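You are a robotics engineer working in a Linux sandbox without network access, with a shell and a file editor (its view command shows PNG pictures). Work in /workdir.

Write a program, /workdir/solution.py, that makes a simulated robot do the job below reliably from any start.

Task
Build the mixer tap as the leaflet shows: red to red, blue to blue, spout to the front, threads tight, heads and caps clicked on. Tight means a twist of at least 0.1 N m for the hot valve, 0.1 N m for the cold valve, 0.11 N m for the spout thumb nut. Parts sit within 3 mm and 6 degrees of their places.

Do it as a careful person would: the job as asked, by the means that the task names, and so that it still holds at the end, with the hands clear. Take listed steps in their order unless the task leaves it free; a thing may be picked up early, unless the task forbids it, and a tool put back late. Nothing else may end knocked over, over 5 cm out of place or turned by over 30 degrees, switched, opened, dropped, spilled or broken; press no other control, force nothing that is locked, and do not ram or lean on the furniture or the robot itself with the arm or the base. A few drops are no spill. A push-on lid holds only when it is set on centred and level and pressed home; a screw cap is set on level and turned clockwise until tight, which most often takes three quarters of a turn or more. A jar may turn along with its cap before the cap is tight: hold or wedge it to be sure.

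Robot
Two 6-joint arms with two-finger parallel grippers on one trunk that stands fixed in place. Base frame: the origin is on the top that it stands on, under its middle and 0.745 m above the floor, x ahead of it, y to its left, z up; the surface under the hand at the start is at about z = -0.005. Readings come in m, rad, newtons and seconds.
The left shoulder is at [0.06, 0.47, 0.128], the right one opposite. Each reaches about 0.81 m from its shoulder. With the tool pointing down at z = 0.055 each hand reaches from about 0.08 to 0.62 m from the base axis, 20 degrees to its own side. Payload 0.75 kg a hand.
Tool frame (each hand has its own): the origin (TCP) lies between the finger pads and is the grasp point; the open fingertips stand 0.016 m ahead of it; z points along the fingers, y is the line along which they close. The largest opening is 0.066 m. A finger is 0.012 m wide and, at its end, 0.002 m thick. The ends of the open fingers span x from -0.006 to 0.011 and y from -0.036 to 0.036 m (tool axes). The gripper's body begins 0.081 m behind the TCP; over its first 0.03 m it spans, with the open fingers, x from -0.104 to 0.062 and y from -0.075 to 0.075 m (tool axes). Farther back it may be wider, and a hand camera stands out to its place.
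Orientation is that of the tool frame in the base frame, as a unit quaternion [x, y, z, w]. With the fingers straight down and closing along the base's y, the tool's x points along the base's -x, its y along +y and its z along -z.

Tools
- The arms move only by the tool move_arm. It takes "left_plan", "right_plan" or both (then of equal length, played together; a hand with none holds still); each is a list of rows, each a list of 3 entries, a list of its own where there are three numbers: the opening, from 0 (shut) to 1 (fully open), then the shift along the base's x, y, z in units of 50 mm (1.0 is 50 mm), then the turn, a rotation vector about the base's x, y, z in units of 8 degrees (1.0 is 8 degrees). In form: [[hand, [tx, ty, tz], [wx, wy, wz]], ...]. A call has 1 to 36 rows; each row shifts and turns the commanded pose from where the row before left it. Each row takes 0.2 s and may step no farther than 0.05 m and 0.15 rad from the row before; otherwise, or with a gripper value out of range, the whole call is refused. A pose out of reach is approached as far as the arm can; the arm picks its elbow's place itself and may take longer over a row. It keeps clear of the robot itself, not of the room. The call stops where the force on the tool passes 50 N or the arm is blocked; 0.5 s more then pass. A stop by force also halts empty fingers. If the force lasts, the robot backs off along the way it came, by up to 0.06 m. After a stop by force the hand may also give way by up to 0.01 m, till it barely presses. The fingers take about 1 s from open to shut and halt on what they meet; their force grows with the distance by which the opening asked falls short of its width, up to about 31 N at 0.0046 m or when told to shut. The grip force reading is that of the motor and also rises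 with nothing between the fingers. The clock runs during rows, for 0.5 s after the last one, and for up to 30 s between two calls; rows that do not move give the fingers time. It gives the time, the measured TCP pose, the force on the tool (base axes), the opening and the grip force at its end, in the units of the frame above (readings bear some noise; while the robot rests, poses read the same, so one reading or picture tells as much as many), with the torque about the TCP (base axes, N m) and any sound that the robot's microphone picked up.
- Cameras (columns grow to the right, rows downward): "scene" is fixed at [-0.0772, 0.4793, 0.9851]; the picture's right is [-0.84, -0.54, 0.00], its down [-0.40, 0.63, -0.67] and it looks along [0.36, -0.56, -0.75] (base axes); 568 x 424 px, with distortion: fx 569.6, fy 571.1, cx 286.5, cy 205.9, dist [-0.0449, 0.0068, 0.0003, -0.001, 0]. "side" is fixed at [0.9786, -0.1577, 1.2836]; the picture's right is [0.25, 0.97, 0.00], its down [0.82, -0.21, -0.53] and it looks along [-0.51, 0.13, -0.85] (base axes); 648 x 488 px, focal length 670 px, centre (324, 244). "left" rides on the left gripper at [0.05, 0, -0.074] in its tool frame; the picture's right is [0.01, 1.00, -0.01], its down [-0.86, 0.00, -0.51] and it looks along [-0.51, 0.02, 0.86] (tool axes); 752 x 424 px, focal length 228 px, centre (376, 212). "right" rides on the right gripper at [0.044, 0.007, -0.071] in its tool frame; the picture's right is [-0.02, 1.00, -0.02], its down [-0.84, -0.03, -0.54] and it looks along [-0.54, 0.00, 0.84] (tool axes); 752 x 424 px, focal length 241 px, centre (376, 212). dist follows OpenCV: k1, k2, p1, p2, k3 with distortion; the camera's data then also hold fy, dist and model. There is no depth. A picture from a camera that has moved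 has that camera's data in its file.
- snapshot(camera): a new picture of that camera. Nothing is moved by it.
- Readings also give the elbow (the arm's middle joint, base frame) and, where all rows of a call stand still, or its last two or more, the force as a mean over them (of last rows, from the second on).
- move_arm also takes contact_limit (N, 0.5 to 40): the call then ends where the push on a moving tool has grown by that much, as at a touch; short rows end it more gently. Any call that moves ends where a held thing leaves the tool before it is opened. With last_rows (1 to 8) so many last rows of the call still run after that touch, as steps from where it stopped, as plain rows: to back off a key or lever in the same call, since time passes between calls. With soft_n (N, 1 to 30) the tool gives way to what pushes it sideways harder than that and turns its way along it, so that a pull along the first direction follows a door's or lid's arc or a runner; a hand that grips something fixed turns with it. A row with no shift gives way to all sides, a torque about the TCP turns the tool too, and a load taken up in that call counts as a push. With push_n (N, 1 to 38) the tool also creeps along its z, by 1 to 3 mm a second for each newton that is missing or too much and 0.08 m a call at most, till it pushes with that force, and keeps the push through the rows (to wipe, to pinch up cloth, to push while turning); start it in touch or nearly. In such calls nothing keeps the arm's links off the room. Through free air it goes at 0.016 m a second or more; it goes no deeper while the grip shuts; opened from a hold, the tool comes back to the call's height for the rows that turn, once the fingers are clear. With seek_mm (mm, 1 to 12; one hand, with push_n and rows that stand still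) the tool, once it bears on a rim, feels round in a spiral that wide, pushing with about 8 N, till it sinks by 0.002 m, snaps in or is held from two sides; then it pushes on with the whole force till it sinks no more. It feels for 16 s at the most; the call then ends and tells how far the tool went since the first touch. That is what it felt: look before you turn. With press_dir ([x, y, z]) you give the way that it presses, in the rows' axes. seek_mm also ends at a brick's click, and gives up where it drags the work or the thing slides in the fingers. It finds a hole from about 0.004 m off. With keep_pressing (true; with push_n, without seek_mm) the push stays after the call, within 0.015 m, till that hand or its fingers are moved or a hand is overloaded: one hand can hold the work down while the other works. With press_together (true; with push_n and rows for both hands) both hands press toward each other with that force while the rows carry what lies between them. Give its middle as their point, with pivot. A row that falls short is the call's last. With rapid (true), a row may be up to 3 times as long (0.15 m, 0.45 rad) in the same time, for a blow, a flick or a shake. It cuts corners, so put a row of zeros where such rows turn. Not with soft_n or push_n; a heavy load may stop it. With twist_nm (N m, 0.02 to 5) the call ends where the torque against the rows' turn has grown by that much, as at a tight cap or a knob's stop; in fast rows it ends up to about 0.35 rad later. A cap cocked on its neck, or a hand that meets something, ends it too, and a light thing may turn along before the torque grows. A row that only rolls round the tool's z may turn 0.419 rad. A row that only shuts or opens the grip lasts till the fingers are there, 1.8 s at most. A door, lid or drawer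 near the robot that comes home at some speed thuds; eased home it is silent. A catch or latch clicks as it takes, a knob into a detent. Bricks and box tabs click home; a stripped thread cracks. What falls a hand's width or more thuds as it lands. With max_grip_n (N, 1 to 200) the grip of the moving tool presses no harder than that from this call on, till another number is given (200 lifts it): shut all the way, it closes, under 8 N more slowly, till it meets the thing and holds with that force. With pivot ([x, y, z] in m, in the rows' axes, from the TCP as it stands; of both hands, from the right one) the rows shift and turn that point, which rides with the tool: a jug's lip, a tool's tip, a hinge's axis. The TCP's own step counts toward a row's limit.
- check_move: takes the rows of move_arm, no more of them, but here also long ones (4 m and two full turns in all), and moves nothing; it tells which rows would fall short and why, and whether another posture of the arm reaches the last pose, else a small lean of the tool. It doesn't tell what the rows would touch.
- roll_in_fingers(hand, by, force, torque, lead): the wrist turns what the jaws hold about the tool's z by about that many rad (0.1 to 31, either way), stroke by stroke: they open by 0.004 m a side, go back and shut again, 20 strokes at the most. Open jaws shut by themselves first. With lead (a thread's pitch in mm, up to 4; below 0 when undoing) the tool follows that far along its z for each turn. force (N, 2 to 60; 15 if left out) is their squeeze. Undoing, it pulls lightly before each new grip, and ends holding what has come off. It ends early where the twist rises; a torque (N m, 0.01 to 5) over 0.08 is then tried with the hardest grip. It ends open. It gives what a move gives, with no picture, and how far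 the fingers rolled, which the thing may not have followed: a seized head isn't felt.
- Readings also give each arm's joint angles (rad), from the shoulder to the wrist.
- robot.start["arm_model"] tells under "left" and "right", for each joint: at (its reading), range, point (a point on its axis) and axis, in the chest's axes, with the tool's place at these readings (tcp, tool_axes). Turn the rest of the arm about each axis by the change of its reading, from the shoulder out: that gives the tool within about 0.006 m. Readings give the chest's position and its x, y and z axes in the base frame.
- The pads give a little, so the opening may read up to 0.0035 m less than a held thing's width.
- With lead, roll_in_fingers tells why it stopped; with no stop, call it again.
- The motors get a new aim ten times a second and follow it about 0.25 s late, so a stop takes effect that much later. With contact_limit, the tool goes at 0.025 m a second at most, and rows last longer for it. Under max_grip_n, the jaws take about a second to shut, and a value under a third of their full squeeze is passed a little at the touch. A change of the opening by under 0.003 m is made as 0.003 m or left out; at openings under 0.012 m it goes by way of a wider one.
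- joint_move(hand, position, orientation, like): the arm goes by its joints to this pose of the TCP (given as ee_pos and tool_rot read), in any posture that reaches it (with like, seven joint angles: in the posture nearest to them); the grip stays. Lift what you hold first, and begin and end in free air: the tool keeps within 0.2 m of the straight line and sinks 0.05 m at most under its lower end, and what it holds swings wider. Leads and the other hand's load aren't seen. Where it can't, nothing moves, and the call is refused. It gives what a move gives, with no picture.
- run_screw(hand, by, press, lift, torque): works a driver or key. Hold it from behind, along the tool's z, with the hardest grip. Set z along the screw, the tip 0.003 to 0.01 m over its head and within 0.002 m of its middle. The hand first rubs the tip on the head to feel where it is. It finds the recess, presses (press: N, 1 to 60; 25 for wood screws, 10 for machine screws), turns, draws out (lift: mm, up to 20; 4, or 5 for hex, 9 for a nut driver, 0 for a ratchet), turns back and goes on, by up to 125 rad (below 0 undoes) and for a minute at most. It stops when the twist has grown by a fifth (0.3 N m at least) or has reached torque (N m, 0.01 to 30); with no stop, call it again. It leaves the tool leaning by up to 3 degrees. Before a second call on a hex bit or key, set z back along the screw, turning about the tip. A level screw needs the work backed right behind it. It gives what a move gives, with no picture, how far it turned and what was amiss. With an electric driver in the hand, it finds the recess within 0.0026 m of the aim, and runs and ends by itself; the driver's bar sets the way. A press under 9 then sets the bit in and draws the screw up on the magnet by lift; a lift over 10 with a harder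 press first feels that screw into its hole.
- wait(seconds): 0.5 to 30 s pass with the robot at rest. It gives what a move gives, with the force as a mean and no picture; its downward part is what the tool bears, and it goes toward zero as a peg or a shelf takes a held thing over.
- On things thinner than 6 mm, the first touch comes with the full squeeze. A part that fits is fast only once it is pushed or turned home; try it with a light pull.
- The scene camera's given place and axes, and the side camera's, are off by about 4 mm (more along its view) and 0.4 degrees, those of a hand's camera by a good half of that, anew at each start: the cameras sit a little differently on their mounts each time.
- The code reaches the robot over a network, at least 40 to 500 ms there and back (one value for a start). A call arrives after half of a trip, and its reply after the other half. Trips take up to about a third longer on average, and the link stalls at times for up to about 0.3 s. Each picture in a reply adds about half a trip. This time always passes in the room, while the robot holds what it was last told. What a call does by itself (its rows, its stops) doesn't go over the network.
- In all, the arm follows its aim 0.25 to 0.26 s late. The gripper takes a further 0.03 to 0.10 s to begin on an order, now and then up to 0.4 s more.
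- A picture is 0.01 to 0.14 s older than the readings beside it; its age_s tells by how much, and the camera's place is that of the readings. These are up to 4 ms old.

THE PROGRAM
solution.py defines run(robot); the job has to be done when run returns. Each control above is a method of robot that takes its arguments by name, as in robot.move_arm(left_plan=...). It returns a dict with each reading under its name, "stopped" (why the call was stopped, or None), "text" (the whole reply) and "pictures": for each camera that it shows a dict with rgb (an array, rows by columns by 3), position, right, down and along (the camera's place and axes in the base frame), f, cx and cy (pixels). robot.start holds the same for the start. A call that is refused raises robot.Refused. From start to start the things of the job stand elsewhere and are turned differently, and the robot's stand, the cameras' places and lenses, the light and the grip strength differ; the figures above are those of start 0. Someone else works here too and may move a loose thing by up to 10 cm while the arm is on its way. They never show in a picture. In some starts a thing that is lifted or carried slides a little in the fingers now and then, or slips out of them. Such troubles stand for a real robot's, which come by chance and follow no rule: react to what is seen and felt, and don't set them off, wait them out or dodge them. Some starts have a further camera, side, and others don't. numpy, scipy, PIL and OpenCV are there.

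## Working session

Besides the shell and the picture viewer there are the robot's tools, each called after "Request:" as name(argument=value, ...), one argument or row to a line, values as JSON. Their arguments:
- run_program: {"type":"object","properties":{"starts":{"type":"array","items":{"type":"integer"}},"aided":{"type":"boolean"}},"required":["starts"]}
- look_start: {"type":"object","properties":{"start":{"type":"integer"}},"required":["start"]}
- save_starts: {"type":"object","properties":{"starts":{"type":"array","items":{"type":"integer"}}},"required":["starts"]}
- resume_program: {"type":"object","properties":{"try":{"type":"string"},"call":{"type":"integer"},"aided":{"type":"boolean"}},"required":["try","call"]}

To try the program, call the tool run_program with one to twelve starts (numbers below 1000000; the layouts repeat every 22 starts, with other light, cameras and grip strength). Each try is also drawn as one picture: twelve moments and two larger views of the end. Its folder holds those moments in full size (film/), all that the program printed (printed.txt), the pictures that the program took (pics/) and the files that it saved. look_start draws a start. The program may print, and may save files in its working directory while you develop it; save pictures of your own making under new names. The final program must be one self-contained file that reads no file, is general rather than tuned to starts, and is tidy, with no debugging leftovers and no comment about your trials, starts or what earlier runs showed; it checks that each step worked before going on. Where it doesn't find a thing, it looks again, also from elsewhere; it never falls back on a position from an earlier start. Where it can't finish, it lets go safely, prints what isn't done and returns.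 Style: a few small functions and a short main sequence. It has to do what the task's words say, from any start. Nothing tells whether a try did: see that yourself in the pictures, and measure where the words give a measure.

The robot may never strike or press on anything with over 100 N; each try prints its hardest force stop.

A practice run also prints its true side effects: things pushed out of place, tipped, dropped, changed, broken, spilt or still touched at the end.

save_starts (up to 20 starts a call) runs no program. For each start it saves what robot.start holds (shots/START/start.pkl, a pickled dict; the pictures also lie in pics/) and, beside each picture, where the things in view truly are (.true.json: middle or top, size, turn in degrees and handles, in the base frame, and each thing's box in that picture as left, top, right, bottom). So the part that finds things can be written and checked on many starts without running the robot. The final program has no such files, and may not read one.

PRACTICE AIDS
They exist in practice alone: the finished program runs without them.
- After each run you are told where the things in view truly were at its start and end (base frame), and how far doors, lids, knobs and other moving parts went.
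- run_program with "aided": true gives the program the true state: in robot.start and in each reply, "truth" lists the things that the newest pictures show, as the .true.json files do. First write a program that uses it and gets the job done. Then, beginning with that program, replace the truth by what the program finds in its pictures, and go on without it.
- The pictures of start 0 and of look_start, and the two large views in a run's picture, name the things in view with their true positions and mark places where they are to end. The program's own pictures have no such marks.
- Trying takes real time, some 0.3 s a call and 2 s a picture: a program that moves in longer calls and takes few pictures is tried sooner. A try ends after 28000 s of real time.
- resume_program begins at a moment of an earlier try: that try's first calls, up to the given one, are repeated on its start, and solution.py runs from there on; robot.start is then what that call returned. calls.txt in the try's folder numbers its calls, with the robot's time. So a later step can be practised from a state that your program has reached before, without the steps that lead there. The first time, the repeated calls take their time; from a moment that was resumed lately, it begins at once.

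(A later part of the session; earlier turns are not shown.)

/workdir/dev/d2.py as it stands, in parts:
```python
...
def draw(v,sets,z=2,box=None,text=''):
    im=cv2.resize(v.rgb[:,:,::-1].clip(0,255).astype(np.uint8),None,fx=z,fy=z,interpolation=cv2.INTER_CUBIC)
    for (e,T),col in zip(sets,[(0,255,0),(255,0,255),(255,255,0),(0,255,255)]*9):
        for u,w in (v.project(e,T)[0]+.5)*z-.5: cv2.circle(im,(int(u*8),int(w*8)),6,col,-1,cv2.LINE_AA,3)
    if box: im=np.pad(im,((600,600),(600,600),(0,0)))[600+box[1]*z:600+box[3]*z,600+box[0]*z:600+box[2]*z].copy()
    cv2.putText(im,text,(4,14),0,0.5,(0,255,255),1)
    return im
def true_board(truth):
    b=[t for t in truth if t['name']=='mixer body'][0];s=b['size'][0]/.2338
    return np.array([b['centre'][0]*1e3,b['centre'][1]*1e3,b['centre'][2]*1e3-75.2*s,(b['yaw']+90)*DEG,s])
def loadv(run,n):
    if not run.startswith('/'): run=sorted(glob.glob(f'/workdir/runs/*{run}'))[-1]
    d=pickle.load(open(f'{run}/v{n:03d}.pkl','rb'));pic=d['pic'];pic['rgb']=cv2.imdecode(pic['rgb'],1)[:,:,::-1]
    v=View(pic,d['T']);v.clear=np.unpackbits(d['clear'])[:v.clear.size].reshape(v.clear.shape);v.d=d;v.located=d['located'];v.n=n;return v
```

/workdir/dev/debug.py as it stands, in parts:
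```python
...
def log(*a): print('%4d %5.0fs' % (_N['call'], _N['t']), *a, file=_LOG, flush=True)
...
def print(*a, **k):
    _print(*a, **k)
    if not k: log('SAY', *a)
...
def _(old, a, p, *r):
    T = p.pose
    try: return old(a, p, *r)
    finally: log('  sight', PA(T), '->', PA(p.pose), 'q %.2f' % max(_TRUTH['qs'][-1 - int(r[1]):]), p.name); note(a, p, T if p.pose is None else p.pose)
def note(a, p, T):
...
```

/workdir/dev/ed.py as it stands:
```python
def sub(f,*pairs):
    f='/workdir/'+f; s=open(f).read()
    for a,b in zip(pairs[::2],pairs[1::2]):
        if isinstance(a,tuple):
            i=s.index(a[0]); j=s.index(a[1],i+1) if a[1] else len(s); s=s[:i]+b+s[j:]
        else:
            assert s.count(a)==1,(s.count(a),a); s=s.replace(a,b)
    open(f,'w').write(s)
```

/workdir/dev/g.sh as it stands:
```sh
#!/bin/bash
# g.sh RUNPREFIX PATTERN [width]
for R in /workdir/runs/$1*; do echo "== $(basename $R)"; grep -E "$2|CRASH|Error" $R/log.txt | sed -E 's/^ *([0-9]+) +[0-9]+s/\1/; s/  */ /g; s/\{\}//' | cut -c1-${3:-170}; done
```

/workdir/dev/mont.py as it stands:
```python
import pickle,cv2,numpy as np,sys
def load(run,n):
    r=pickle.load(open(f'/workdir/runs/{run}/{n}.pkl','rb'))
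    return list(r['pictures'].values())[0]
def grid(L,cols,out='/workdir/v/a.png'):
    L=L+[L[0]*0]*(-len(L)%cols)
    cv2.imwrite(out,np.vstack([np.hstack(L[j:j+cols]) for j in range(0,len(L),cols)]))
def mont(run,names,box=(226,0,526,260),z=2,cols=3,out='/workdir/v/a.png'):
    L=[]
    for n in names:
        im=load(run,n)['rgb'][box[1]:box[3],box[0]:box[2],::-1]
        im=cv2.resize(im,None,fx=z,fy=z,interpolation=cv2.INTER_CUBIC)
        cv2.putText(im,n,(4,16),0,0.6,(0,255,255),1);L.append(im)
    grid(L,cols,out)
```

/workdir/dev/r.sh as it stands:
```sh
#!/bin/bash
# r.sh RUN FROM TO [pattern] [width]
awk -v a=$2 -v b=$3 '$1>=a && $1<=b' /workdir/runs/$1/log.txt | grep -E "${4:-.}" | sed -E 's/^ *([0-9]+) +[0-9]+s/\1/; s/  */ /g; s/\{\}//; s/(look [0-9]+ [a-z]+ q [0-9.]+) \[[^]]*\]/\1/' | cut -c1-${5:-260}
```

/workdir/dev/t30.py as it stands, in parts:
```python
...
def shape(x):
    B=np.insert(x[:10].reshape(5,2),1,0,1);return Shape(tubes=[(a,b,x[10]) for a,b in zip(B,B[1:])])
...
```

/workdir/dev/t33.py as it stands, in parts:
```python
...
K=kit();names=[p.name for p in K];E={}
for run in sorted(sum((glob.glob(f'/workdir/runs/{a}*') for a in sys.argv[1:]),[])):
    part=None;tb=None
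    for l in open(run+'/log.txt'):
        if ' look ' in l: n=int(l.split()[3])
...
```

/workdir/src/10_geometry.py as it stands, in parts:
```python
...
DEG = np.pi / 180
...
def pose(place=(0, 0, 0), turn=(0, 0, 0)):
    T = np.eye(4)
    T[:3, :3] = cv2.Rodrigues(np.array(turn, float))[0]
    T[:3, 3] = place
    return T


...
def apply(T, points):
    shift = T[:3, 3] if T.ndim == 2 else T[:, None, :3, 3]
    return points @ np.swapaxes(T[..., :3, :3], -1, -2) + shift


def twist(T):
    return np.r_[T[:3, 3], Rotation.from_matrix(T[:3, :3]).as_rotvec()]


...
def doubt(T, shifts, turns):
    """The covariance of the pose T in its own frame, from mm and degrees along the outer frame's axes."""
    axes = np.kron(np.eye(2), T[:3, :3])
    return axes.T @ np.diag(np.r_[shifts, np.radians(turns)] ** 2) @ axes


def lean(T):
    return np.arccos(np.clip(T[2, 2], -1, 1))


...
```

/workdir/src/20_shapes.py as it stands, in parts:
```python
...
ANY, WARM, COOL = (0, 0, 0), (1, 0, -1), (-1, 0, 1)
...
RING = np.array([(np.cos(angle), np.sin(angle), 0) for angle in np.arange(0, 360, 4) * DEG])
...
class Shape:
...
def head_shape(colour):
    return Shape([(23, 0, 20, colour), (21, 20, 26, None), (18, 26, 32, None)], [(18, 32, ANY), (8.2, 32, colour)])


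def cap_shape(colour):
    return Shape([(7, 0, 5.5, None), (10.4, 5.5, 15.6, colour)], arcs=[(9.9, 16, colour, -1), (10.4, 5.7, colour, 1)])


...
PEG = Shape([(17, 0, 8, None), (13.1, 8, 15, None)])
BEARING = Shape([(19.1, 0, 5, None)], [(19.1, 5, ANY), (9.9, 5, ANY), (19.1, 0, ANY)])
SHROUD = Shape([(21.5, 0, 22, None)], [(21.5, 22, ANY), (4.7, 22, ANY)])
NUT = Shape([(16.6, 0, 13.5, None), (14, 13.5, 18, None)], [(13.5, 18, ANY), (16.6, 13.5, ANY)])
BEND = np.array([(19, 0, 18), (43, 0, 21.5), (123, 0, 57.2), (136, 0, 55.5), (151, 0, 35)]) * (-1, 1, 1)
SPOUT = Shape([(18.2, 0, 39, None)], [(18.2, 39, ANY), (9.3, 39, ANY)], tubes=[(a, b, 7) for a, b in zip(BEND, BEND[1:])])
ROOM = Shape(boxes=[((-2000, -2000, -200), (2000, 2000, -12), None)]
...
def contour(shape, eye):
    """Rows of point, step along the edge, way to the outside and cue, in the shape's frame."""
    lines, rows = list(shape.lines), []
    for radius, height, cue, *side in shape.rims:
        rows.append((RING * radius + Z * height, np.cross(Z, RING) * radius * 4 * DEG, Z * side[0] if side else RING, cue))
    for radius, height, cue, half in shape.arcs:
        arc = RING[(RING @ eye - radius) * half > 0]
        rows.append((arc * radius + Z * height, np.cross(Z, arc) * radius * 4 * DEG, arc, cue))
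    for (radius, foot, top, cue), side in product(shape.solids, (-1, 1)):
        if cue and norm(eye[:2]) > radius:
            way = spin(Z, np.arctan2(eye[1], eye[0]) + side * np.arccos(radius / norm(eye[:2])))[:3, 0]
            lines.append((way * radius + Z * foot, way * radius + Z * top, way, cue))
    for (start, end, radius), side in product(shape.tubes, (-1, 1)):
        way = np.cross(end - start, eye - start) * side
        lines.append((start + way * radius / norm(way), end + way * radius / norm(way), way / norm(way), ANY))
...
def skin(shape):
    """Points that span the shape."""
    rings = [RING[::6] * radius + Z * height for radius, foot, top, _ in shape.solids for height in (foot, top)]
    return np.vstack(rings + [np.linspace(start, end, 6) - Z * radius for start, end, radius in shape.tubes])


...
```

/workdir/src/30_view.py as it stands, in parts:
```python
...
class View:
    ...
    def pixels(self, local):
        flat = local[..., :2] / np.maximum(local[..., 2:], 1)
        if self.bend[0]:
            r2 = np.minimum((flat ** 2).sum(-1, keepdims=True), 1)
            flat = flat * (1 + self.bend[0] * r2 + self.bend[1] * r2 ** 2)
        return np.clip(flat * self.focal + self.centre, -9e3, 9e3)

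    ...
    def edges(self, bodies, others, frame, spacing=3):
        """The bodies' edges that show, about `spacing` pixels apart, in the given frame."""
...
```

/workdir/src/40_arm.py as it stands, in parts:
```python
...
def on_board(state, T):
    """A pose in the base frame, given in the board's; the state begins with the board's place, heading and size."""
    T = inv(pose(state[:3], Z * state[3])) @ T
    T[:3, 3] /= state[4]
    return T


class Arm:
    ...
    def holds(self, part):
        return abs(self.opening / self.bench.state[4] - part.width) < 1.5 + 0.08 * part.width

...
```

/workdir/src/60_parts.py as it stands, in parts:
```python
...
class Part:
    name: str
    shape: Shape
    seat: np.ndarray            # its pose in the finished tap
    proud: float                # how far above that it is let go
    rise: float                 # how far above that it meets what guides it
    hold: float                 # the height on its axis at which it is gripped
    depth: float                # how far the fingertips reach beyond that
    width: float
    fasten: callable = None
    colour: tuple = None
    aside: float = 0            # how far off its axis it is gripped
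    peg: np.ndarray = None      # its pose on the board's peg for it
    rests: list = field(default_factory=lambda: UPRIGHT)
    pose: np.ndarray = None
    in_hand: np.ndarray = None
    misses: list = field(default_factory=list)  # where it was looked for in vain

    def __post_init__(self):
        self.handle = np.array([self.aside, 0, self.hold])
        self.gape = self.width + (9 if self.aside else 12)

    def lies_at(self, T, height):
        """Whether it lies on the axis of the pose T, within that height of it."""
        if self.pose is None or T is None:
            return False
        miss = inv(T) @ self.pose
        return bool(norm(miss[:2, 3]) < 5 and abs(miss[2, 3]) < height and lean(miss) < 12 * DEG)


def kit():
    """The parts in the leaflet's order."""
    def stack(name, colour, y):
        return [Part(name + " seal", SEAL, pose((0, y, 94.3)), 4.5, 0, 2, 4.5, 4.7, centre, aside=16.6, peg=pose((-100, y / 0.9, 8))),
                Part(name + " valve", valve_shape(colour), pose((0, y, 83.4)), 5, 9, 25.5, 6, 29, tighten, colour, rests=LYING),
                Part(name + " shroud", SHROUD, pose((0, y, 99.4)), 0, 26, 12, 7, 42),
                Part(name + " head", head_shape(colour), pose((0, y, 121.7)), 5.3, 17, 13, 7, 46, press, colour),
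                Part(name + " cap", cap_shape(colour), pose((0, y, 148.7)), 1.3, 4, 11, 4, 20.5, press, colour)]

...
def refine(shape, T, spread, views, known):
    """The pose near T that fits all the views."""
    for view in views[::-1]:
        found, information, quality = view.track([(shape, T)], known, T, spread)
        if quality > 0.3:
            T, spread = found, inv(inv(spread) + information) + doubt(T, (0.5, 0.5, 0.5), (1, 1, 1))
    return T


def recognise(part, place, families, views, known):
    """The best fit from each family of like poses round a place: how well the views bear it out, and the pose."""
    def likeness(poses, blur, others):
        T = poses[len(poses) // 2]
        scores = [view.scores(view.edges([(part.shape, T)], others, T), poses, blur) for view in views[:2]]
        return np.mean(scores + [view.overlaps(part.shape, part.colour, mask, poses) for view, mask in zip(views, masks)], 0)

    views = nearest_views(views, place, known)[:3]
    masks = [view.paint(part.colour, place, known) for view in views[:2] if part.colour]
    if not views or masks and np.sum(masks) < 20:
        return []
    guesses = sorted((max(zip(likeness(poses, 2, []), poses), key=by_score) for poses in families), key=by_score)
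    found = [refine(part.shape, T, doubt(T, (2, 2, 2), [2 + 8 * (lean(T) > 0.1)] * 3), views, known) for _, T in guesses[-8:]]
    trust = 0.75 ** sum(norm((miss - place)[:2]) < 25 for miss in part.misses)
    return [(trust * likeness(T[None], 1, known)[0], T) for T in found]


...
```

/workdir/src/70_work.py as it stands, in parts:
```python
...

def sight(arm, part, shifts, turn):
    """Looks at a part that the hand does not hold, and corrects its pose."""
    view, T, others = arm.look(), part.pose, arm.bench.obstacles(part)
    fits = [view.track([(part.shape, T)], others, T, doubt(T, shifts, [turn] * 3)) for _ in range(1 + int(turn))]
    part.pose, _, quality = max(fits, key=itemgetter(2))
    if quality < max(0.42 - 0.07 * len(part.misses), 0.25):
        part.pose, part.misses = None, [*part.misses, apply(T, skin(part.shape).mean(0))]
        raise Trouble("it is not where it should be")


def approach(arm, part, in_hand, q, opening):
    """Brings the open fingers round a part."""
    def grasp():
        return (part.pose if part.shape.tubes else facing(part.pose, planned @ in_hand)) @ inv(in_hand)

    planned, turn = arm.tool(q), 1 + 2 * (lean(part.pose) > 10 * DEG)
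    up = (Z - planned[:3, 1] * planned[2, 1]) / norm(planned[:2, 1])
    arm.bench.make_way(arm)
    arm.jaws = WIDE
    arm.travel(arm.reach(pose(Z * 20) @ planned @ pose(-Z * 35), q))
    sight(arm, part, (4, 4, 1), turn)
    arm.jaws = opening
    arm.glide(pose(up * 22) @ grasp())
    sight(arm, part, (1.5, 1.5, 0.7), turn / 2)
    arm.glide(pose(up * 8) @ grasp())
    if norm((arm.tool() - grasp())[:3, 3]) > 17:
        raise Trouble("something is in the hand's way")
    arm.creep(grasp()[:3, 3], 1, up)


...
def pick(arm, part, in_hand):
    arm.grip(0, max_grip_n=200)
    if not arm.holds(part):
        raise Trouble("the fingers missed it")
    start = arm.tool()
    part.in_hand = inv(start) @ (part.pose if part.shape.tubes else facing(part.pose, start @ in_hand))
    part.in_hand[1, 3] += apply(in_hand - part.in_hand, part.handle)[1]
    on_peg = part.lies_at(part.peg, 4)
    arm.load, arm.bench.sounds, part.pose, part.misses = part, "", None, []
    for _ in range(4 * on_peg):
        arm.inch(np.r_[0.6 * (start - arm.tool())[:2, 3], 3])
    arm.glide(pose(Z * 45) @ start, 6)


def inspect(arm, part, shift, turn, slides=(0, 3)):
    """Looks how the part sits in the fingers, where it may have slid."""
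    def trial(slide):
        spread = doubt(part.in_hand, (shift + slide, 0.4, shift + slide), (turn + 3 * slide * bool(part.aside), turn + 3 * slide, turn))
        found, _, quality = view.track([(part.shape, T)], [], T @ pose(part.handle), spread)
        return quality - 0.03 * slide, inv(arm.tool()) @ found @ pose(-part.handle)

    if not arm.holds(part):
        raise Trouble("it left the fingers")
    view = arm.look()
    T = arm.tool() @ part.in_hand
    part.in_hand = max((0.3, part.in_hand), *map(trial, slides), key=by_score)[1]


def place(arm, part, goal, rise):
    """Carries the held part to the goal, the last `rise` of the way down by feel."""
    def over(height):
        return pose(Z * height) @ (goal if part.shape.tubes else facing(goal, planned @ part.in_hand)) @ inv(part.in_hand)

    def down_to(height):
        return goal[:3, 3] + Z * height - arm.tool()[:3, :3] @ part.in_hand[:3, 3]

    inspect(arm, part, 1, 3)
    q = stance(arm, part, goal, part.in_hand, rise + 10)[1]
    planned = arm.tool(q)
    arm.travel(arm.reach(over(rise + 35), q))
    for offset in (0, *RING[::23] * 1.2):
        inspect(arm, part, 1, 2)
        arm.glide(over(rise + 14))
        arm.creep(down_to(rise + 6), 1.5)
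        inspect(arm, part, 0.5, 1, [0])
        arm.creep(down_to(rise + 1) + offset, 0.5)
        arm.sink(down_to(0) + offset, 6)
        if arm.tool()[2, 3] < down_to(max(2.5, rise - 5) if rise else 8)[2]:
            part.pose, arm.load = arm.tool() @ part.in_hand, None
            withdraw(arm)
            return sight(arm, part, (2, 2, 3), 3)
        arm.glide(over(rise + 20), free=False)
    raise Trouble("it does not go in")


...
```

View /workdir/v/a.png

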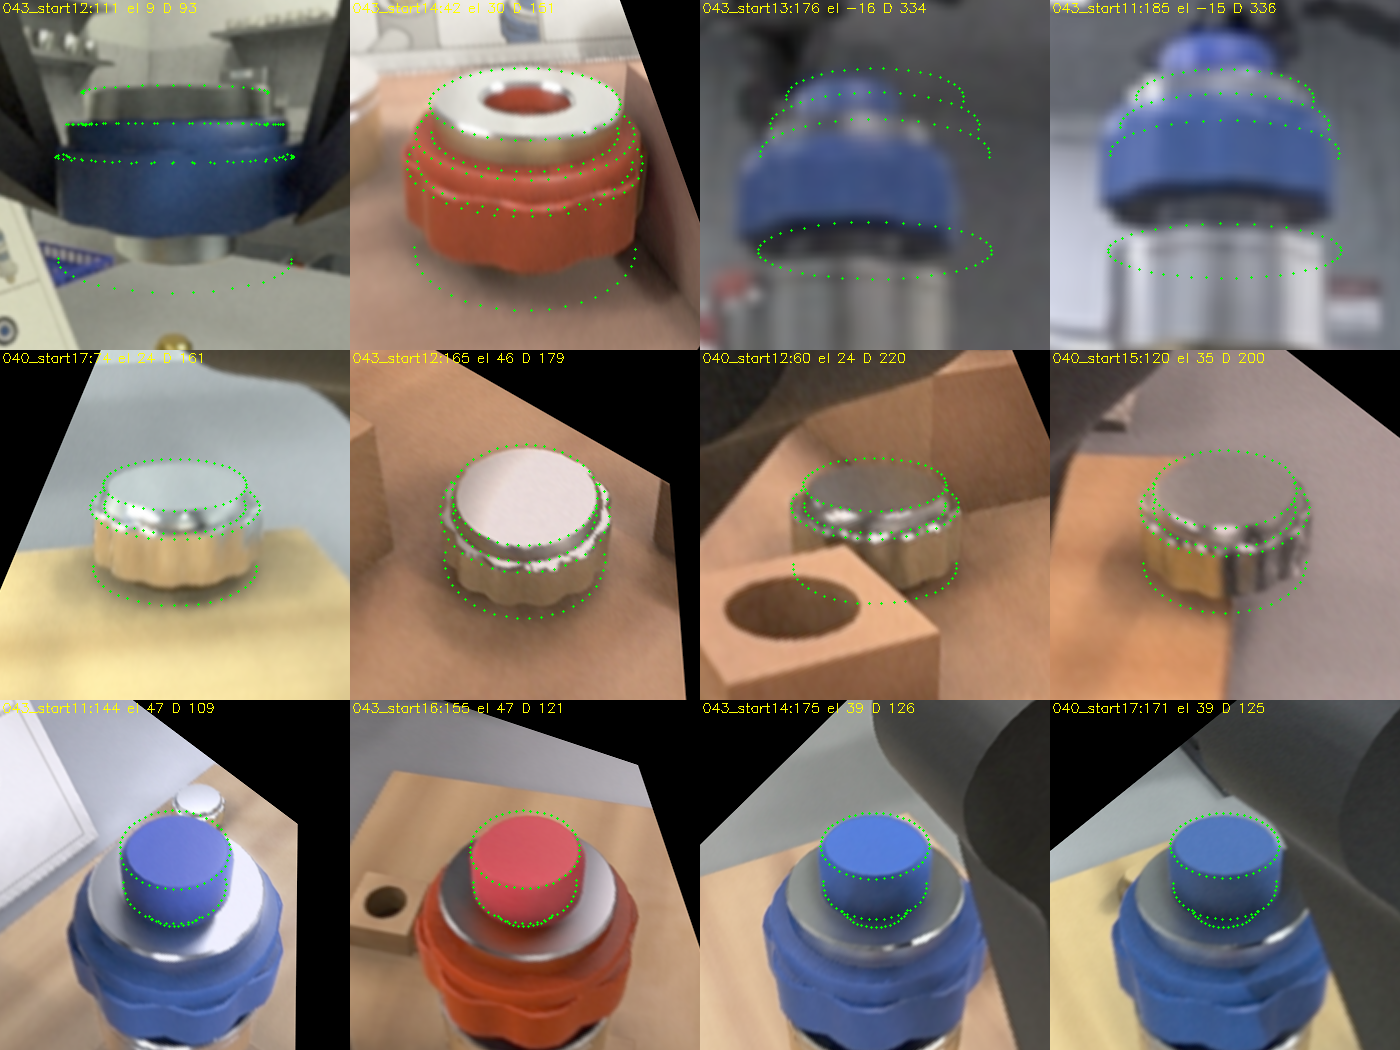

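```bash
cd /workdir/dev; cat > t35.py <<'E'
# collects the picks: prior in_hand, the inspection views and the true centre in the tool's frame
from d2 import *
K=kit();names=[p.name for p in K];E=[]
for run in sorted(sum((glob.glob(f'/workdir/runs/{a}*') for a in sys.argv[1:]),[])):
    part=None;tb=None;CK={};f=open(run+'/ck.pkl','rb')
    try:
        while True: c=pickle.load(f);CK[c[0]]=c[4]
    except EOFError: pass
    for l in open(run+'/log.txt'):
        if ' look ' in l: n=int(l.split()[3])
        if ' PLAN ' in l: i=names.index(l.split('PLAN ')[1].split(' [')[0]);part=K[i];rec=[]
        if ' inspect ' in l and part:
            d=pickle.load(open(f'{run}/v{n:03d}.pkl','rb'));T=d['poses'][i]
            if not rec: prior=CK[int(l.split()[0])-1][i][1]
            try: tb=true_board(d['truth'])
            except IndexError: pass
            C=[(on_board(tb,pose(np.array(t['centre'])*1e3))[:3,3],t['tilt']) for t in d['truth'] if t['name'].endswith(part.name.split()[-1])]
            if C: c,t=min(C,key=lambda c:norm(c[0]-T[:3,3]));rec.append((n,apply(inv(d['tool']),c),t))
        if ' sink ' in l and part and len(rec)==3: E.append((run,i,prior,rec));part=None
pickle.dump(E,open('picks.pkl','wb'));print(len(E))
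E
cat > t36.py <<'E'
# t36.py words [code] : replays inspect
from d2 import *
np.set_printoptions(precision=1)
STEPS=[(1,3),(1,2),(.5,1,[0])]
exec(sys.argv[2] if len(sys.argv)>2 else '')
K=kit();R={};ims=[]
class A:
    def holds(s,p): return True
    def look(s): return s.v
    def tool(s): return s.v.d['tool']
for run,i,prior,rec in pickle.load(open('picks.pkl','rb')):
    p=K[i];w=p.name.split()[-1]
    if w not in sys.argv[1]: continue
    p.in_hand=prior.copy();a=A()
    for (n,c,t),s in zip(rec,STEPS): a.v=loadv(run,n);inspect(a,p,*s)
    mid=np.array((-69.5,0,32.5)) if p.shape.tubes else Z*skin(p.shape)[:,2].max()/2;c=(rec[1][1]+rec[2][1])/2
    if norm(apply(prior,mid)-c)<9: R.setdefault(w,[]).append(np.r_[apply(p.in_hand,mid)-c,twist(p.in_hand@inv(prior))[3:]/DEG,apply(prior,mid)-c])
    T=a.tool()@p.in_hand;u=a.v.pixels(apply(inv(a.v.T)@T,Z*p.hold)).astype(int)
    if len(R.get(w,[]))%2==1 and len(R[w])<8: ims.append(draw(a.v,[(a.v.edges([(p.shape,T)],[],T,6),T)],2,(u[0]-90,u[1]-90,u[0]+90,u[1]+90),run[-11:]))
for k,v in R.items():
    v=np.array(v);print(k,'err',v[:,:3].mean(0),v[:,:3].std(0),'turn',v[:,3:6].mean(0),v[:,3:6].std(0),'prior err',v[:,6:].mean(0),v[:,6:].std(0),'\n  ',np.round(v[:,4]).astype(int).tolist())
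grid(ims,4)
E
python t35.py 038 039 040 043; python t36.py head,cap,shroud,bearing,nut
cat > e.py <<'E'
from ed import sub
sub('src/20_shapes.py',
'''    return Shape([(23, 0, 20, colour), (21, 20, 26, None), (18, 26, 32, None)], [(18, 32, ANY), (8.2, 32, colour)])''',
'''    return Shape([(12, 0, 9.5, None), (23, 9.5, 22, colour), (21, 22, 26, colour), (18, 26, 32, None)],
                 [(12, 0, ANY), (23, 9.5, colour), (18, 32, ANY), (8.5, 32, ANY)])''',
'''NUT = Shape([(16.6, 0, 13.5, None), (14, 13.5, 18, None)], [(13.5, 18, ANY), (16.6, 13.5, ANY)])''',
'''NUT = Shape([(12, 0, 3.5, None), (16.5, 3.5, 13.5, ANY), (14, 13.5, 18, None)], [(16.5, 3.5, ANY), (16.5, 13.5, ANY), (13.5, 18, ANY)])''',
'''Shape([(21.5, 0, 22, None)], [(21.5, 22, ANY),''','''Shape([(21.5, 0, 22, ANY)], [(21.5, 0, ANY), (21.5, 22, ANY),''',
'''Shape([(18.2, 0, 39, None)], [(18.2, 39, ANY),''','''Shape([(18.2, 0, 39, ANY)], [(18.2, 0, ANY), (18.2, 39, ANY),''',
'(RING @ eye - radius) * half > 0','(RING @ eye - radius) * (eye[2] - height) * half > 0')
sub('src/60_parts.py','5.3, 17, 13, 7, 46','5.3, 17, 15, 8, 46','25.5, 6, 29,','25.5, 6, 28.5,')
sub('src/40_arm.py','1.5 + 0.08 * part.width','1.4 + 0.12 * part.width')
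E
python e.py; echo; python t36.py head,cap,shroud,bearing,nut
```

```text
177
bearing err [-0.8  0.1  1.2] [0.5 0.5 0.5] turn [ 0.3 -1.1  0. ] [0.5 0.8 0. ] prior err [ 0.1 -0.   0.3] [0.8 0.5 0.6] 
   [-1, -1, -1, 0, -1, -1, -1, -1, 0, -1, -2, 0, -3, -2]
nut err [-0.2  0.1 -0.4] [0.7 0.5 0.7] turn [ 0.  -0.2 -0. ] [0.4 1.  0. ] prior err [-0.3 -0.  -0.6] [0.7 0.5 0.7] 
   [-1, -1, 1, 0, 1, -1, 0, 0, 0, 0, -2]
shroud err [-1.   0.3  1. ] [1.  0.6 0.6] turn [ 0.1 -0.4  0. ] [0.6 1.2 0.2] prior err [-0.9  0.3  1.4] [1.  0.6 0.8] 
   [0, 0, -2, -1, -1, -1, 0, 0, -1, -1, 0, 0, 0, 0, -1, -2, 0, -1, -1, 0, -2, 4]
head err [ 0.1  0.2 -0.4] [1.  0.7 1. ] turn [-0.1 -0.3  0. ] [0.6 2.1 0.4] prior err [ 0.1  0.2 -0.4] [0.7 0.6 1.3] 
   [-1, 0, -1, -1, 1, -3, 0, 1, -1, 0, 3, 0, 1, -1, 3, 0, -2, -1, 1, -1, 0, 2, -2, 0, 1, -9, 0]
cap err [ 0.9  0.3 -0.8] [0.7 0.6 0.7] turn [-0.1  1.8  0. ] [0.4 2.3 0.1] prior err [ 0.7  0.3 -1.1] [0.8 0.6 0.9] 
   [0, 5, 4, 9, 1, 1, -1, 1, 1, 0, 1, 0, 4, 1, 1, 1, 0, 4, 5, 1, 1, 1]

bearing err [-0.8  0.1  1.2] [0.5 0.5 0.5] turn [ 0.3 -1.   0. ] [0.6 0.6 0. ] prior err [ 0.1 -0.   0.3] [0.8 0.5 0.6] 
   [-1, -1, -1, 0, -1, -1, -1, -1, 0, -1, -2, 0, -3, -2]
nut err [-0.1  0.1 -0.6] [0.8 0.5 0.7] turn [ 0.   0.2 -0. ] [0.7 1.5 0.2] prior err [-0.3 -0.  -0.6] [0.7 0.5 0.7] 
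   [0, -4, 1, 0, 1, -1, 0, 1, 1, 3, 0]
shroud err [-0.9  0.4  0.6] [1.2 0.6 1.1] turn [-0.1 -0.2 -0.1] [0.5 2.5 0.3] prior err [-0.9  0.3  1.4] [1.  0.6 0.8] 
   [1, -3, -6, 2, 2, 1, 3, 0, -4, 2, 0, 2, 1, 1, -1, -3, 1, -1, 1, -4, -4, 4]
head err [0.1 0.2 0. ] [0.9 0.7 1.1] turn [-0.2  0.2  0. ] [0.9 2.2 0.4] prior err [ 0.1  0.2 -0.4] [0.7 0.6 1.3] 
   [-1, -1, -3, 0, 0, -1, -2, 1, -3, 0, 4, -1, 2, 0, 2, -3, -3, -1, 2, 6, 1, 1, -1, 1, 3, 3, -1]
cap err [ 0.9  0.3 -0.8] [0.8 0.6 0.6] turn [-0.   1.5  0. ] [0.4 2.  0.1] prior err [ 0.7  0.3 -1.1] [0.8 0.6 0.9] 
   [1, 4, 5, 7, 1, 1, -1, 1, 1, 0, 1, 0, 1, 1, 1, 1, 0, 2, 5, 1, 1, 1]
```

View /workdir/v/a.png

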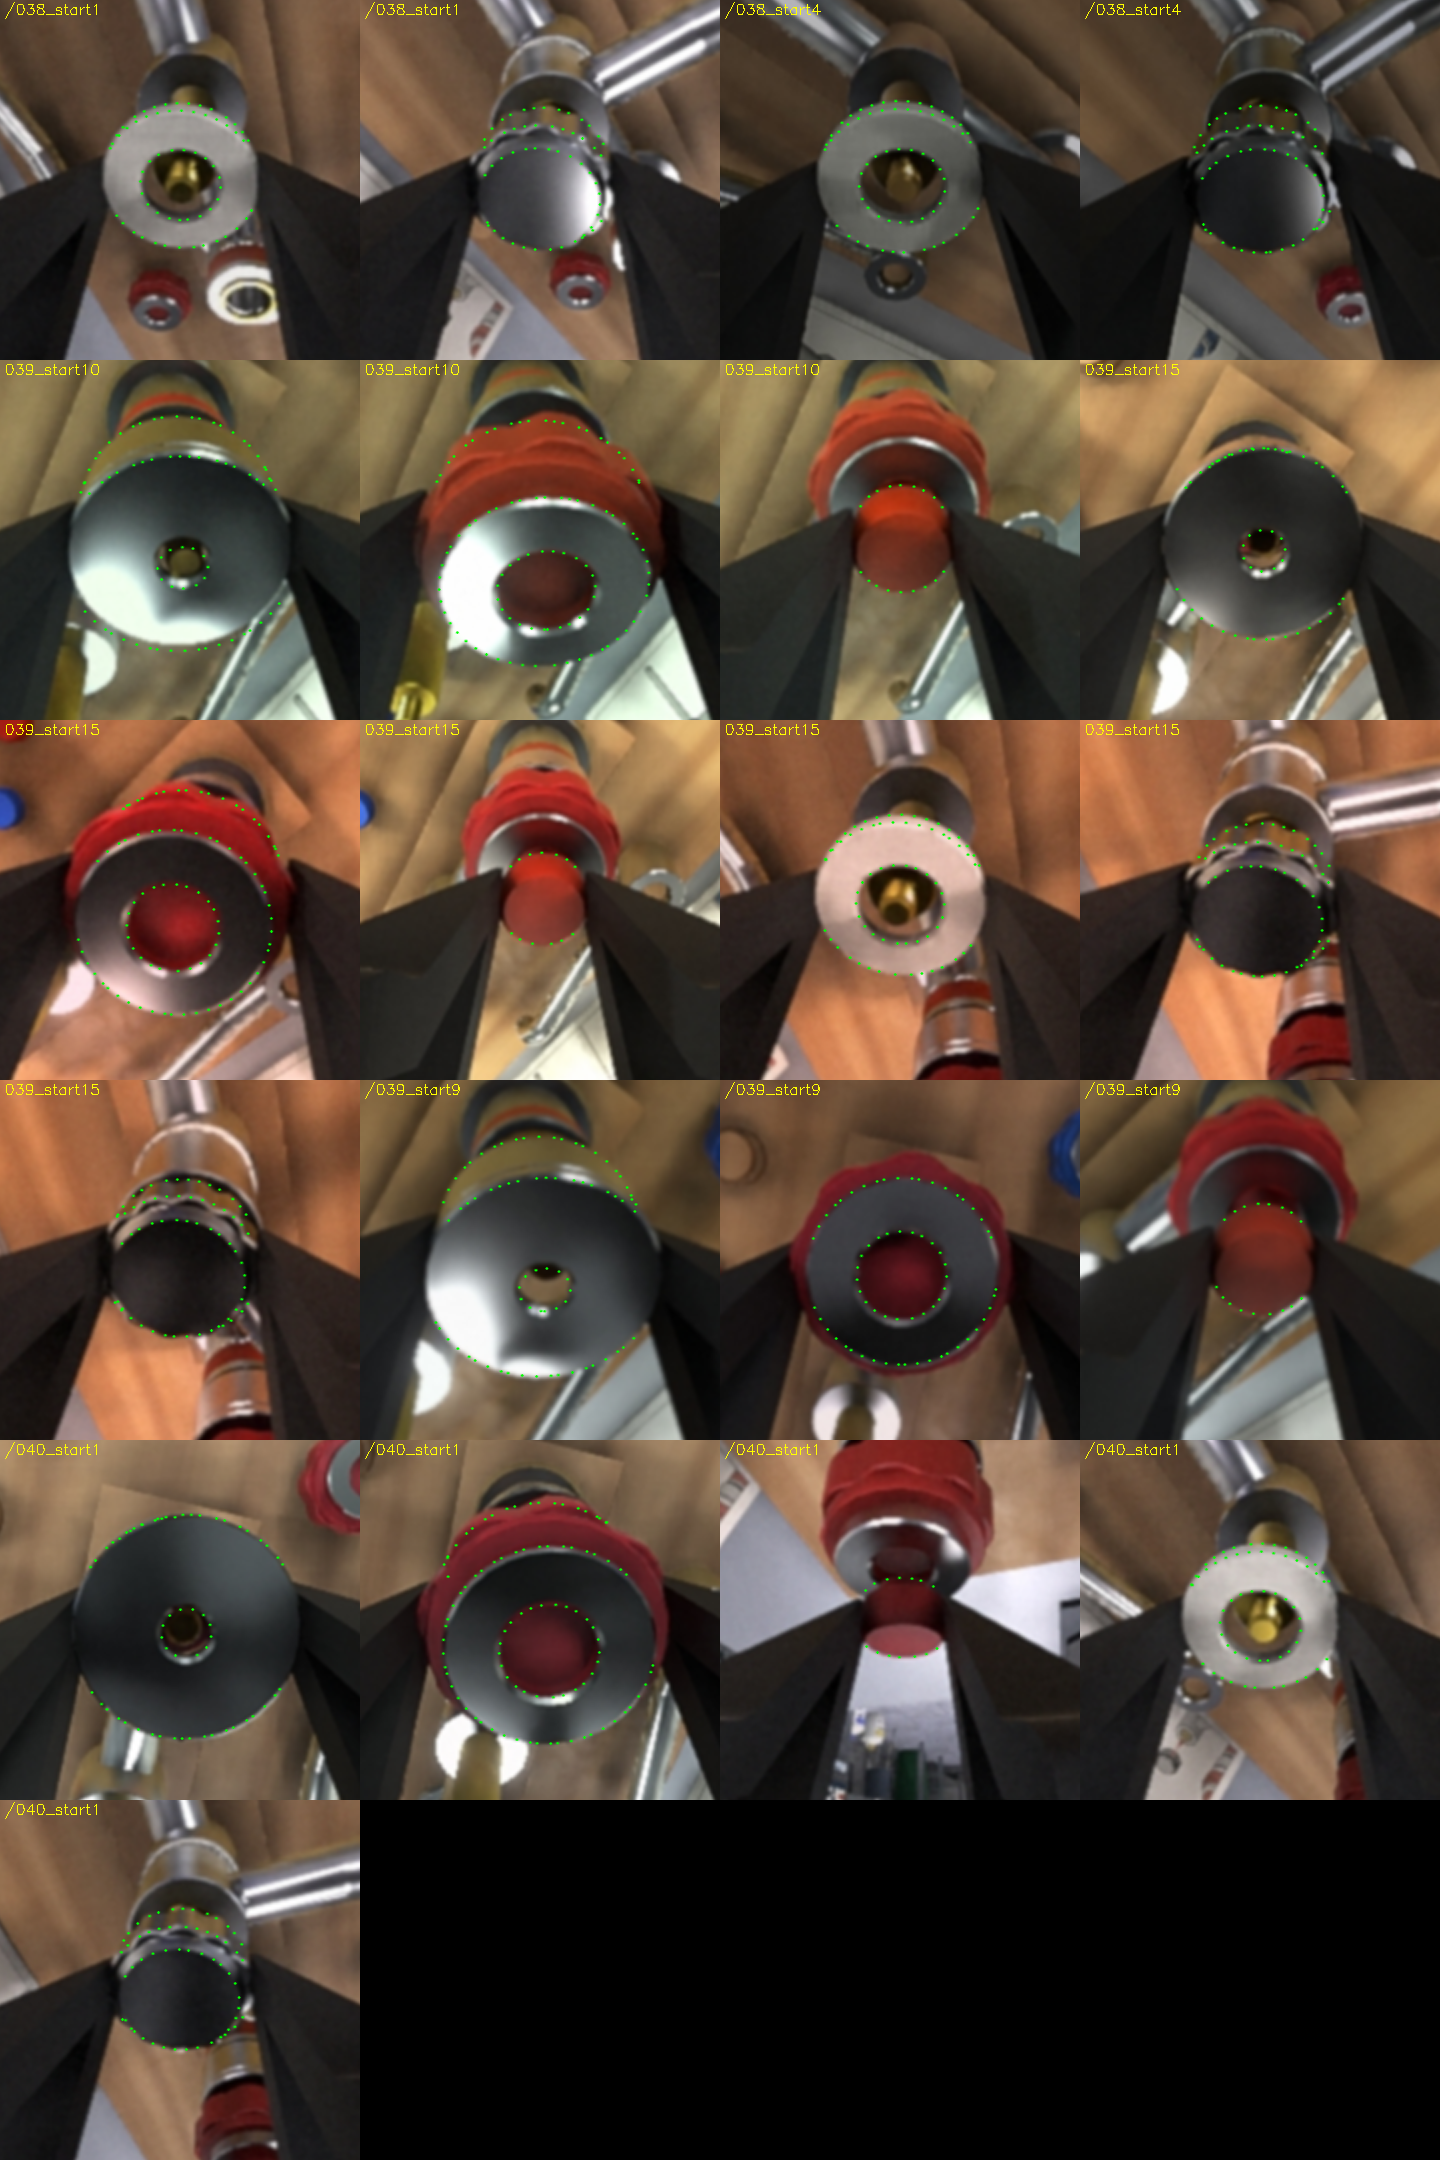

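```bash
cd /workdir/dev; cat > e.py <<'E'
from ed import sub
sub('src/20_shapes.py',
'[(21.5, 0, ANY), (21.5, 22, ANY),','[(21.5, 0, ANY), (21.1, 22, ANY),',
'[(19.1, 5, ANY), (9.9, 5, ANY), (19.1, 0, ANY)]','[(18.9, 0, ANY), (18.9, 5, ANY), (9.8, 5, ANY)]',
'arcs=[(9.9, 16, colour, -1), (10.4, 5.7, colour, 1)]','arcs=[(10.05, 16, colour, -1), (10.5, 5.7, colour, 1)]')
sub('src/60_parts.py','''    in_hand: np.ndarray = None
''','''    in_hand: np.ndarray = None
    wobble: float = 0           # by how many degrees in_hand may be off
''')
sub('src/70_work.py',
('def inspect(','        found, _'),'''def inspect(arm, part, shift=1, slides=(0, 3)):
    """Looks how the part sits in the fingers, where it may have slid."""
    def trial(slide):
        turns = part.wobble * shift + (part.wobble + 1) * slide * np.array([bool(part.aside), 1, 0])
        spread = doubt(part.in_hand, (shift + slide, 0.4, shift + slide), turns)
''',
'inspect(arm, part, 1, 3)','inspect(arm, part)','inspect(arm, part, 1, 2)','inspect(arm, part)','inspect(arm, part, 0.5, 1, [0])','inspect(arm, part, 0.5, [0])',
'''    on_peg = part.lies_at(part.peg, 4)
''','''    on_peg, part.wobble = part.lies_at(part.peg, 4), wobble(part.pose)
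''',
'''def sight(''','''def wobble(T):
    """By how many degrees a part's pose may be off: one that stands upright is surely level."""
    return 0.3 if lean(T) < 6 * DEG else 2.5


def sight(''',
'''    planned, turn = arm.tool(q), 1 + 2 * (lean(part.pose) > 10 * DEG)''','''    planned, turn = arm.tool(q), wobble(part.pose)''',
'range(1 + int(turn))','range(2 + int(turn))')
sub('src/60_parts.py','[2 + 8 * (lean(T) > 0.1)] * 3','[4 * wobble(T)] * 3','doubt(T, (0.5, 0.5, 0.5), (1, 1, 1))','doubt(T, (0.5, 0.5, 0.5), [wobble(T) / 2] * 3)')
E
python e.py; sed -i 's/^STEPS=.*/STEPS=[(),(),(.5,[0])]/; s/p.in_hand=prior.copy();a=A()/p.in_hand=prior.copy();a=A();p.wobble=2.5 if i<4 else .3/' t36.py; sed -i "s/max(_TRUTH\['qs'\]\[-1 - int/max(_TRUTH['qs'][-2 - int/" debug.py;  python t36.py head,cap,shroud,bearing,nut,spout,seal,valve
```

```text
bearing err [-0.2  0.1  0.1] [0.5 0.5 0.5] turn [ 0.  -0.3 -0. ] [0.  0.7 0. ] prior err [ 0.1 -0.   0.3] [0.8 0.5 0.6] 
   [0, 0, 0, 0, -3, 0, 0, 0, 0, 0, 0, 0, 0, 0]
spout err [-0.4  1.3 -1.9] [1.  1.  1.6] turn [-0.1  1.  -0.3] [0.1 1.6 0.5] prior err [-0.3  1.1 -2.3] [0.9 0.7 1.5] 
   [2, 4, 0, 0, 0, 0, 0, 0, 0, 0, 0, 4]
nut err [-0.2  0.1 -0.5] [0.6 0.5 0.6] turn [0. 0. 0.] [0.  0.1 0. ] prior err [-0.3 -0.  -0.6] [0.7 0.5 0.7] 
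   [0, 0, 0, 0, 0, 0, 0, 0, 0, 0, 0]
seal err [ 0.8 -0.  -1.5] [0.8 0.6 0.6] turn [ 0.7 -2.1  0.2] [4.3 2.1 1.4] prior err [ 0.1  0.  -1.2] [0.7 0.8 1.4] 
   [1, 3, 1, 1, -4, -2, -4, -1, -1, -2, -3, -1, -2, -2, -2, -4, -1, -2, -2, -3, -1, -2, -9, -1, -3, -3, 0, -2, -4, -5, -2, -5, -5, -3, -1]
valve err [ 0.4  0.2 -0.1] [0.7 0.5 0.9] turn [-0.1 -0.  -0. ] [0.2 1.9 0.7] prior err [ 0.8  0.2 -0.1] [0.8 0.5 1.1] 
   [-2, -1, -1, 0, -6, 1, 1, 2, 2, 0, 0, -1, -4, 0, 0, 0, 1, 1, 0, 1, -1, -2, 1, 0, 4, 3, -2, 0]
shroud err [-0.   0.4 -0.6] [0.9 0.6 0.6] turn [ 0.  -0.1  0. ] [0.  0.4 0. ] prior err [-0.9  0.3  1.4] [1.  0.6 0.8] 
   [0, 0, 0, 0, 0, 0, 0, 0, 0, 0, 0, 0, 0, 0, 0, -2, 0, 0, 0, 0, 0, 0]
head err [-0.1  0.2  0. ] [0.7 0.7 1.1] turn [ 0.  -0.3 -0. ] [0.1 0.9 0. ] prior err [ 0.1  0.2 -0.4] [0.7 0.6 1.3] 
   [0, 0, 0, 0, 0, 0, 0, 0, 0, -3, 0, 0, 0, 0, 0, -3, -3, 0, 0, 0, 0, 0, 0, 0, 0, 0, 0]
cap err [ 0.6  0.3 -0.3] [0.8 0.6 0.8] turn [-0.   0.2  0. ] [0.  0.4 0. ] prior err [ 0.7  0.3 -1.1] [0.8 0.6 0.9] 
   [1, 1, 1, 0, 0, 0, 0, 0, 0, 0, 1, 0, 0, 0, 0, 0, 0, 0, 1, 0, 0, 0]
```

```bash
cd /workdir; N=$(grep -m1 "did not click" runs/043_start12/log.txt | awk '{print $1}'); dev/r.sh 043_start12 $((N-45)) $((N+40)) "sink|sight|PRESS|TRUE|FINAL|SAY|!" 200; dev/g.sh 043 "PRESS" 60 | awk '{print $3,$4,$5,$6,$7}' | sed 's/ F /:/; s/ F$//' | tr '\n' ';' | sed 's/hot //g; s/cold //g'; echo; dev/g.sh 043 "PLAN" 200 | sed -E 's/^[0-9]+ PLAN (hot |cold )?([a-z ]+) \[.*\] cost ([0-9.inf]+).* (left|right) hand .*lean ([0-9]+)\.[0-9] to (-?[0-9]+)\] q.*/\2 \3 \5@\6/' | tr '\n' ';'
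```

```text
1184 sink 1.3 0.1 10.0 | 1.2 0.1 9.8 | 1.4 0.1 9.7 | -0.6 0.8 11.4
1188 sight [-1.8 -89.2 138.5 lean 3.6 to 125] -> [-1.6 -86.8 138.5 lean 9.5 to 105] q 0.82 cold head
1188 TRUE cold head [ -0.9 -86.2 152.5] foot 136.3 tilt 18 yaw 175
1213 PRESS cold head 14.6 F 46 
1213 SAY cold head: it did not click home
1220 sight [-1.6 -86.8 138.5 lean 9.5 to 105] -> [0.9 -89.6 136.2 lean 16.7 to 117] q 0.65 cold head
1223 sight [0.9 -89.6 136.2 lean 16.7 to 117] -> [1.5 -91.1 136.1 lean 17.6 to 118] q 0.74 cold head
1225 sight [1.5 -91.1 136.1 lean 17.6 to 118] -> [1.5 -90.7 136.8 lean 17.7 to 120] q 0.69 cold head
1248 sink -0.2 -0.4 17.7 | 0.6 -0.1 14.1 | 0.8 -0.2 10.7 | 0.9 -0.2 8.7 | 1.1 -0.3 8.2 | 0.8 -0.7 8.0
1252 sight [0.8 -90.7 135.0 lean 1.1 to -153] -> [0.9 -90.9 136.4 lean 2.1 to -151] q 0.76 cold head
1252 TRUE cold head [ -0.7 -91.1 153.5] foot 137.3 tilt 4 yaw 177
    ;seal 0.6:24;seal -0.6:25;valve 1.2:20;valve 0.8:20;head 0.3:18;head 0.6:19;cap -0.3:29;cap -0.6:26;    ;seal 0.3:23;seal -0.0:23;valve 1.9:21;valve 1.1:19;head 1.3:15;head 14.6:46;head 0.1:23;cap 0.5:37;cap -0.6:29;thumb nut 0.4:19;    ;seal 0.4:25;seal 0.4:25;valve 1.8:18;valve 1.6:19;head 0.8:31;head 0.6:23;cap 0.8:28;cap -0.2:28;    ;seal 0.1:25;seal -0.5:24;valve 1.3:20;valve 0.7:20;head 0.8:25;head 0.3:26;cap 0.6:36;cap -0.6:26;thumb nut -0.2:19;    ;seal -0.5:23;seal -0.2:24;valve 1.3:21;valve 1.0:18;head 0.3:6;head 0.1:7;cap -0.2:16;cap -0.6:21;    ;seal 1.3:25;seal 0.3:24;valve 2.5:19;
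== 043_start11;seal 4.3 19@90;seal 3.5 21@-90;valve 3.6 90@180;valve 4.9 70@180;shroud 0.9 0@180;shroud 1.0 0@180;head 1.3 10@180;head 0.7 0@180;cap 1.3 0@180;cap 1.4 0@180;bearing 0.7 0@180;spout 2.0 10@0;thumb nut 0.9 0@180;thumb nut 3.4 90@180;thumb nut 2.9 80@180;thumb nut 3.5 90@180;thumb nut 6.3 90@180;1414 PLAN thumb nut [-23.5 -315.1 11.0 lean 155.7 to -90] cost inf inf 14.6 11.1 3.8 14.9 5.7 14.7 9.3 12.3 20.6 23.7 32.9 32.9 inf 61.4 4.4 3.3 5.0 2.7 53.5 1269.4 1290.6 1289.7 1265.9 inf 5.8 3.2 5.;thumb nut 1.4 60@180;thumb nut 3.3 90@180;thumb nut 5.5 90@180;thumb nut 3.7 60@180;== 043_start12;seal 3.5 19@90;seal 3.6 20@-90;valve 4.2 80@180;valve 6.2 80@180;shroud 1.8 20@180;shroud 1.2 10@180;head 2.1 20@180;head 7.7 50@0;head 8.3 50@0;head 3.6 40@180;head 0.6 20@180;cap 2.7 10@0;cap 1.3 0@180;bearing 0.8 0@180;spout 2.5 20@180;thumb nut 2.2 20@180;== 043_start13;seal 4.6 19@90;seal 3.3 19@90;valve 4.6 80@180;valve 3.2 80@180;shroud 1.0 0@180;shroud 2.5 30@180;head 2.4 30@180;head 0.8 0@180;cap 1.3 0@180;cap 1.4 10@180;bearing 0.7 0@180;spout 1.2 10@180;thumb nut 3.1 20@180;thumb nut 2.7 80@180;thumb nut 5.9 90@180;thumb nut 3.7 80@180;thumb nut 5.5 80@180;1288 PLAN thumb nut [-31.4 -299.4 21.1 lean 145.3 to -91] cost 20.7 626.4 15.4 23.3 11.0 19.9 16.2 8.7 16.5 8.2 18.6 16.0 856.7 96.6 14.2 11.7 153.7 1251.9 1223.8 1223.4 1223.0 610.5 2.9 3.4 3.0 3.9 2;thumb nut 8.9 90@180;1328 PLAN thumb nut [-33.8 -308.2 22.5 lean 157.2 to -91] cost inf inf 37.1 17.6 23.2 6.9 19.8 7.3 19.2 9.6 19.5 13.7 6.8 16.2 8.9 10.2 25.4 inf 94.0 11.6 2.9 8.2 3.0 89.6 1291.0 1249.1 1248.7 1248.6 ;thumb nut 2.9 80@180;== 043_start14;seal 5.3 18@-90;seal 3.4 21@-90;valve 4.3 80@180;valve 4.1 90@180;shroud 1.1 0@180;shroud 1.2 10@180;head 1.8 20@180;head 1.1 0@180;head 1.0 10@180;cap 1.5 0@180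;cap 1.6 0@180;bearing 1.1 0@180;spout 3.4 20@180;thumb nut 1.2 0@180;== 043_start16;seal 3.4 20@90;seal 3.9 13@-90;seal 3.4 21@-90;valve 1.4 60@180;valve 5.5 70@0;shroud 1.1 10@180;shroud 2.5 30@180;head 2.0 20@180;head 1.2 20@180;head 1.0 0@180;cap 2.1 10@180;cap 1.4 0@180;cap 1.4 0@180;bearing 1.0 0@180;spout 1.9 10@180;spout 1.6 20@180;spout 1.0 10@180;spout 1.0 0@180;1667 PLAN spout [-139.1 -223.1 41.4 lean 160.5 to -80] cost inf inf 42.9 31.1 18.1 37.6 14.7 68.2 28.8 528.2 32.1 76.6 27.6 22.2 44.0 21.8 454.0 inf 1258.2 27.6 20.6 52.6 1400.8 1305.4 1247.5 1247.1 1;1688 PLAN spout [-136.2 -219.9 35.7 lean 157.4 to -102] cost inf inf 80.8 31.1 45.0 37.9 41.7 66.1 54.3 535.3 62.8 78.7 53.8 21.9 62.9 21.9 550.1 inf 1337.0 30.6 20.6 52.3 1473.0 1384.1 1326.3 1326.0 ;1709 PLAN spout [-123.6 -221.0 35.5 lean 157.0 to -84] cost inf inf 90.4 31.1 71.3 37.9 67.1 66.7 73.5 533.0 79.2 77.3 74.1 22.0 68.0 21.9 558.6 inf 1298.2 89.9 76.0 20.2 1430.6 1345.3 1287.5 1287.1 1;1719 PLAN spout [-123.8 -219.1 35.0 lean 158.0 to -82] cost inf inf 90.1 31.1 67.3 37.8 63.9 67.8 68.8 531.6 78.8 78.0 76.9 22.1 74.1 21.8 557.2 inf 1288.1 93.2 20.6 80.8 20.2 1419.6 1335.2 1277.4 127;1738 PLAN spout [-124.1 -220.7 35.8 lean 157.8 to -78] cost inf inf 81.4 31.1 65.1 37.8 61.7 67.0 68.6 529.2 70.6 76.2 74.7 22.1 68.3 21.9 526.6 inf 1281.1 88.2 20.6 76.2 20.2 1409.8 1328.1 1270.4 127;1757 PLAN spout [-124.6 -220.5 35.3 lean 157.3 to -76] cost inf inf 100.2 31.1 66.0 32.8 61.9 76.8 72.9 494.5 78.7 97.9 74.9 22.5 73.9 22.4 491.7 inf 1277.0 115.6 91.3 20.2 1402.6 1327.9 1266.3 1266.0;1776 PLAN spout [-124.8 -223.0 32.4 lean 166.0 to -76] cost inf inf 94.3 31.1 65.8 32.4 56.2 76.9 63.4 493.0 71.5 99.5 65.5 22.5 62.3 22.4 442.8 inf 1280.8 92.3 83.2 20.2 1422.3 1335.9 1276.1 1275.8 1;== 043_start8;seal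 3.5 19@90;seal 3.5 21@-90;valve 29.7 100@180;valve 2.9 80@180;valve 3.2 80@180;
```

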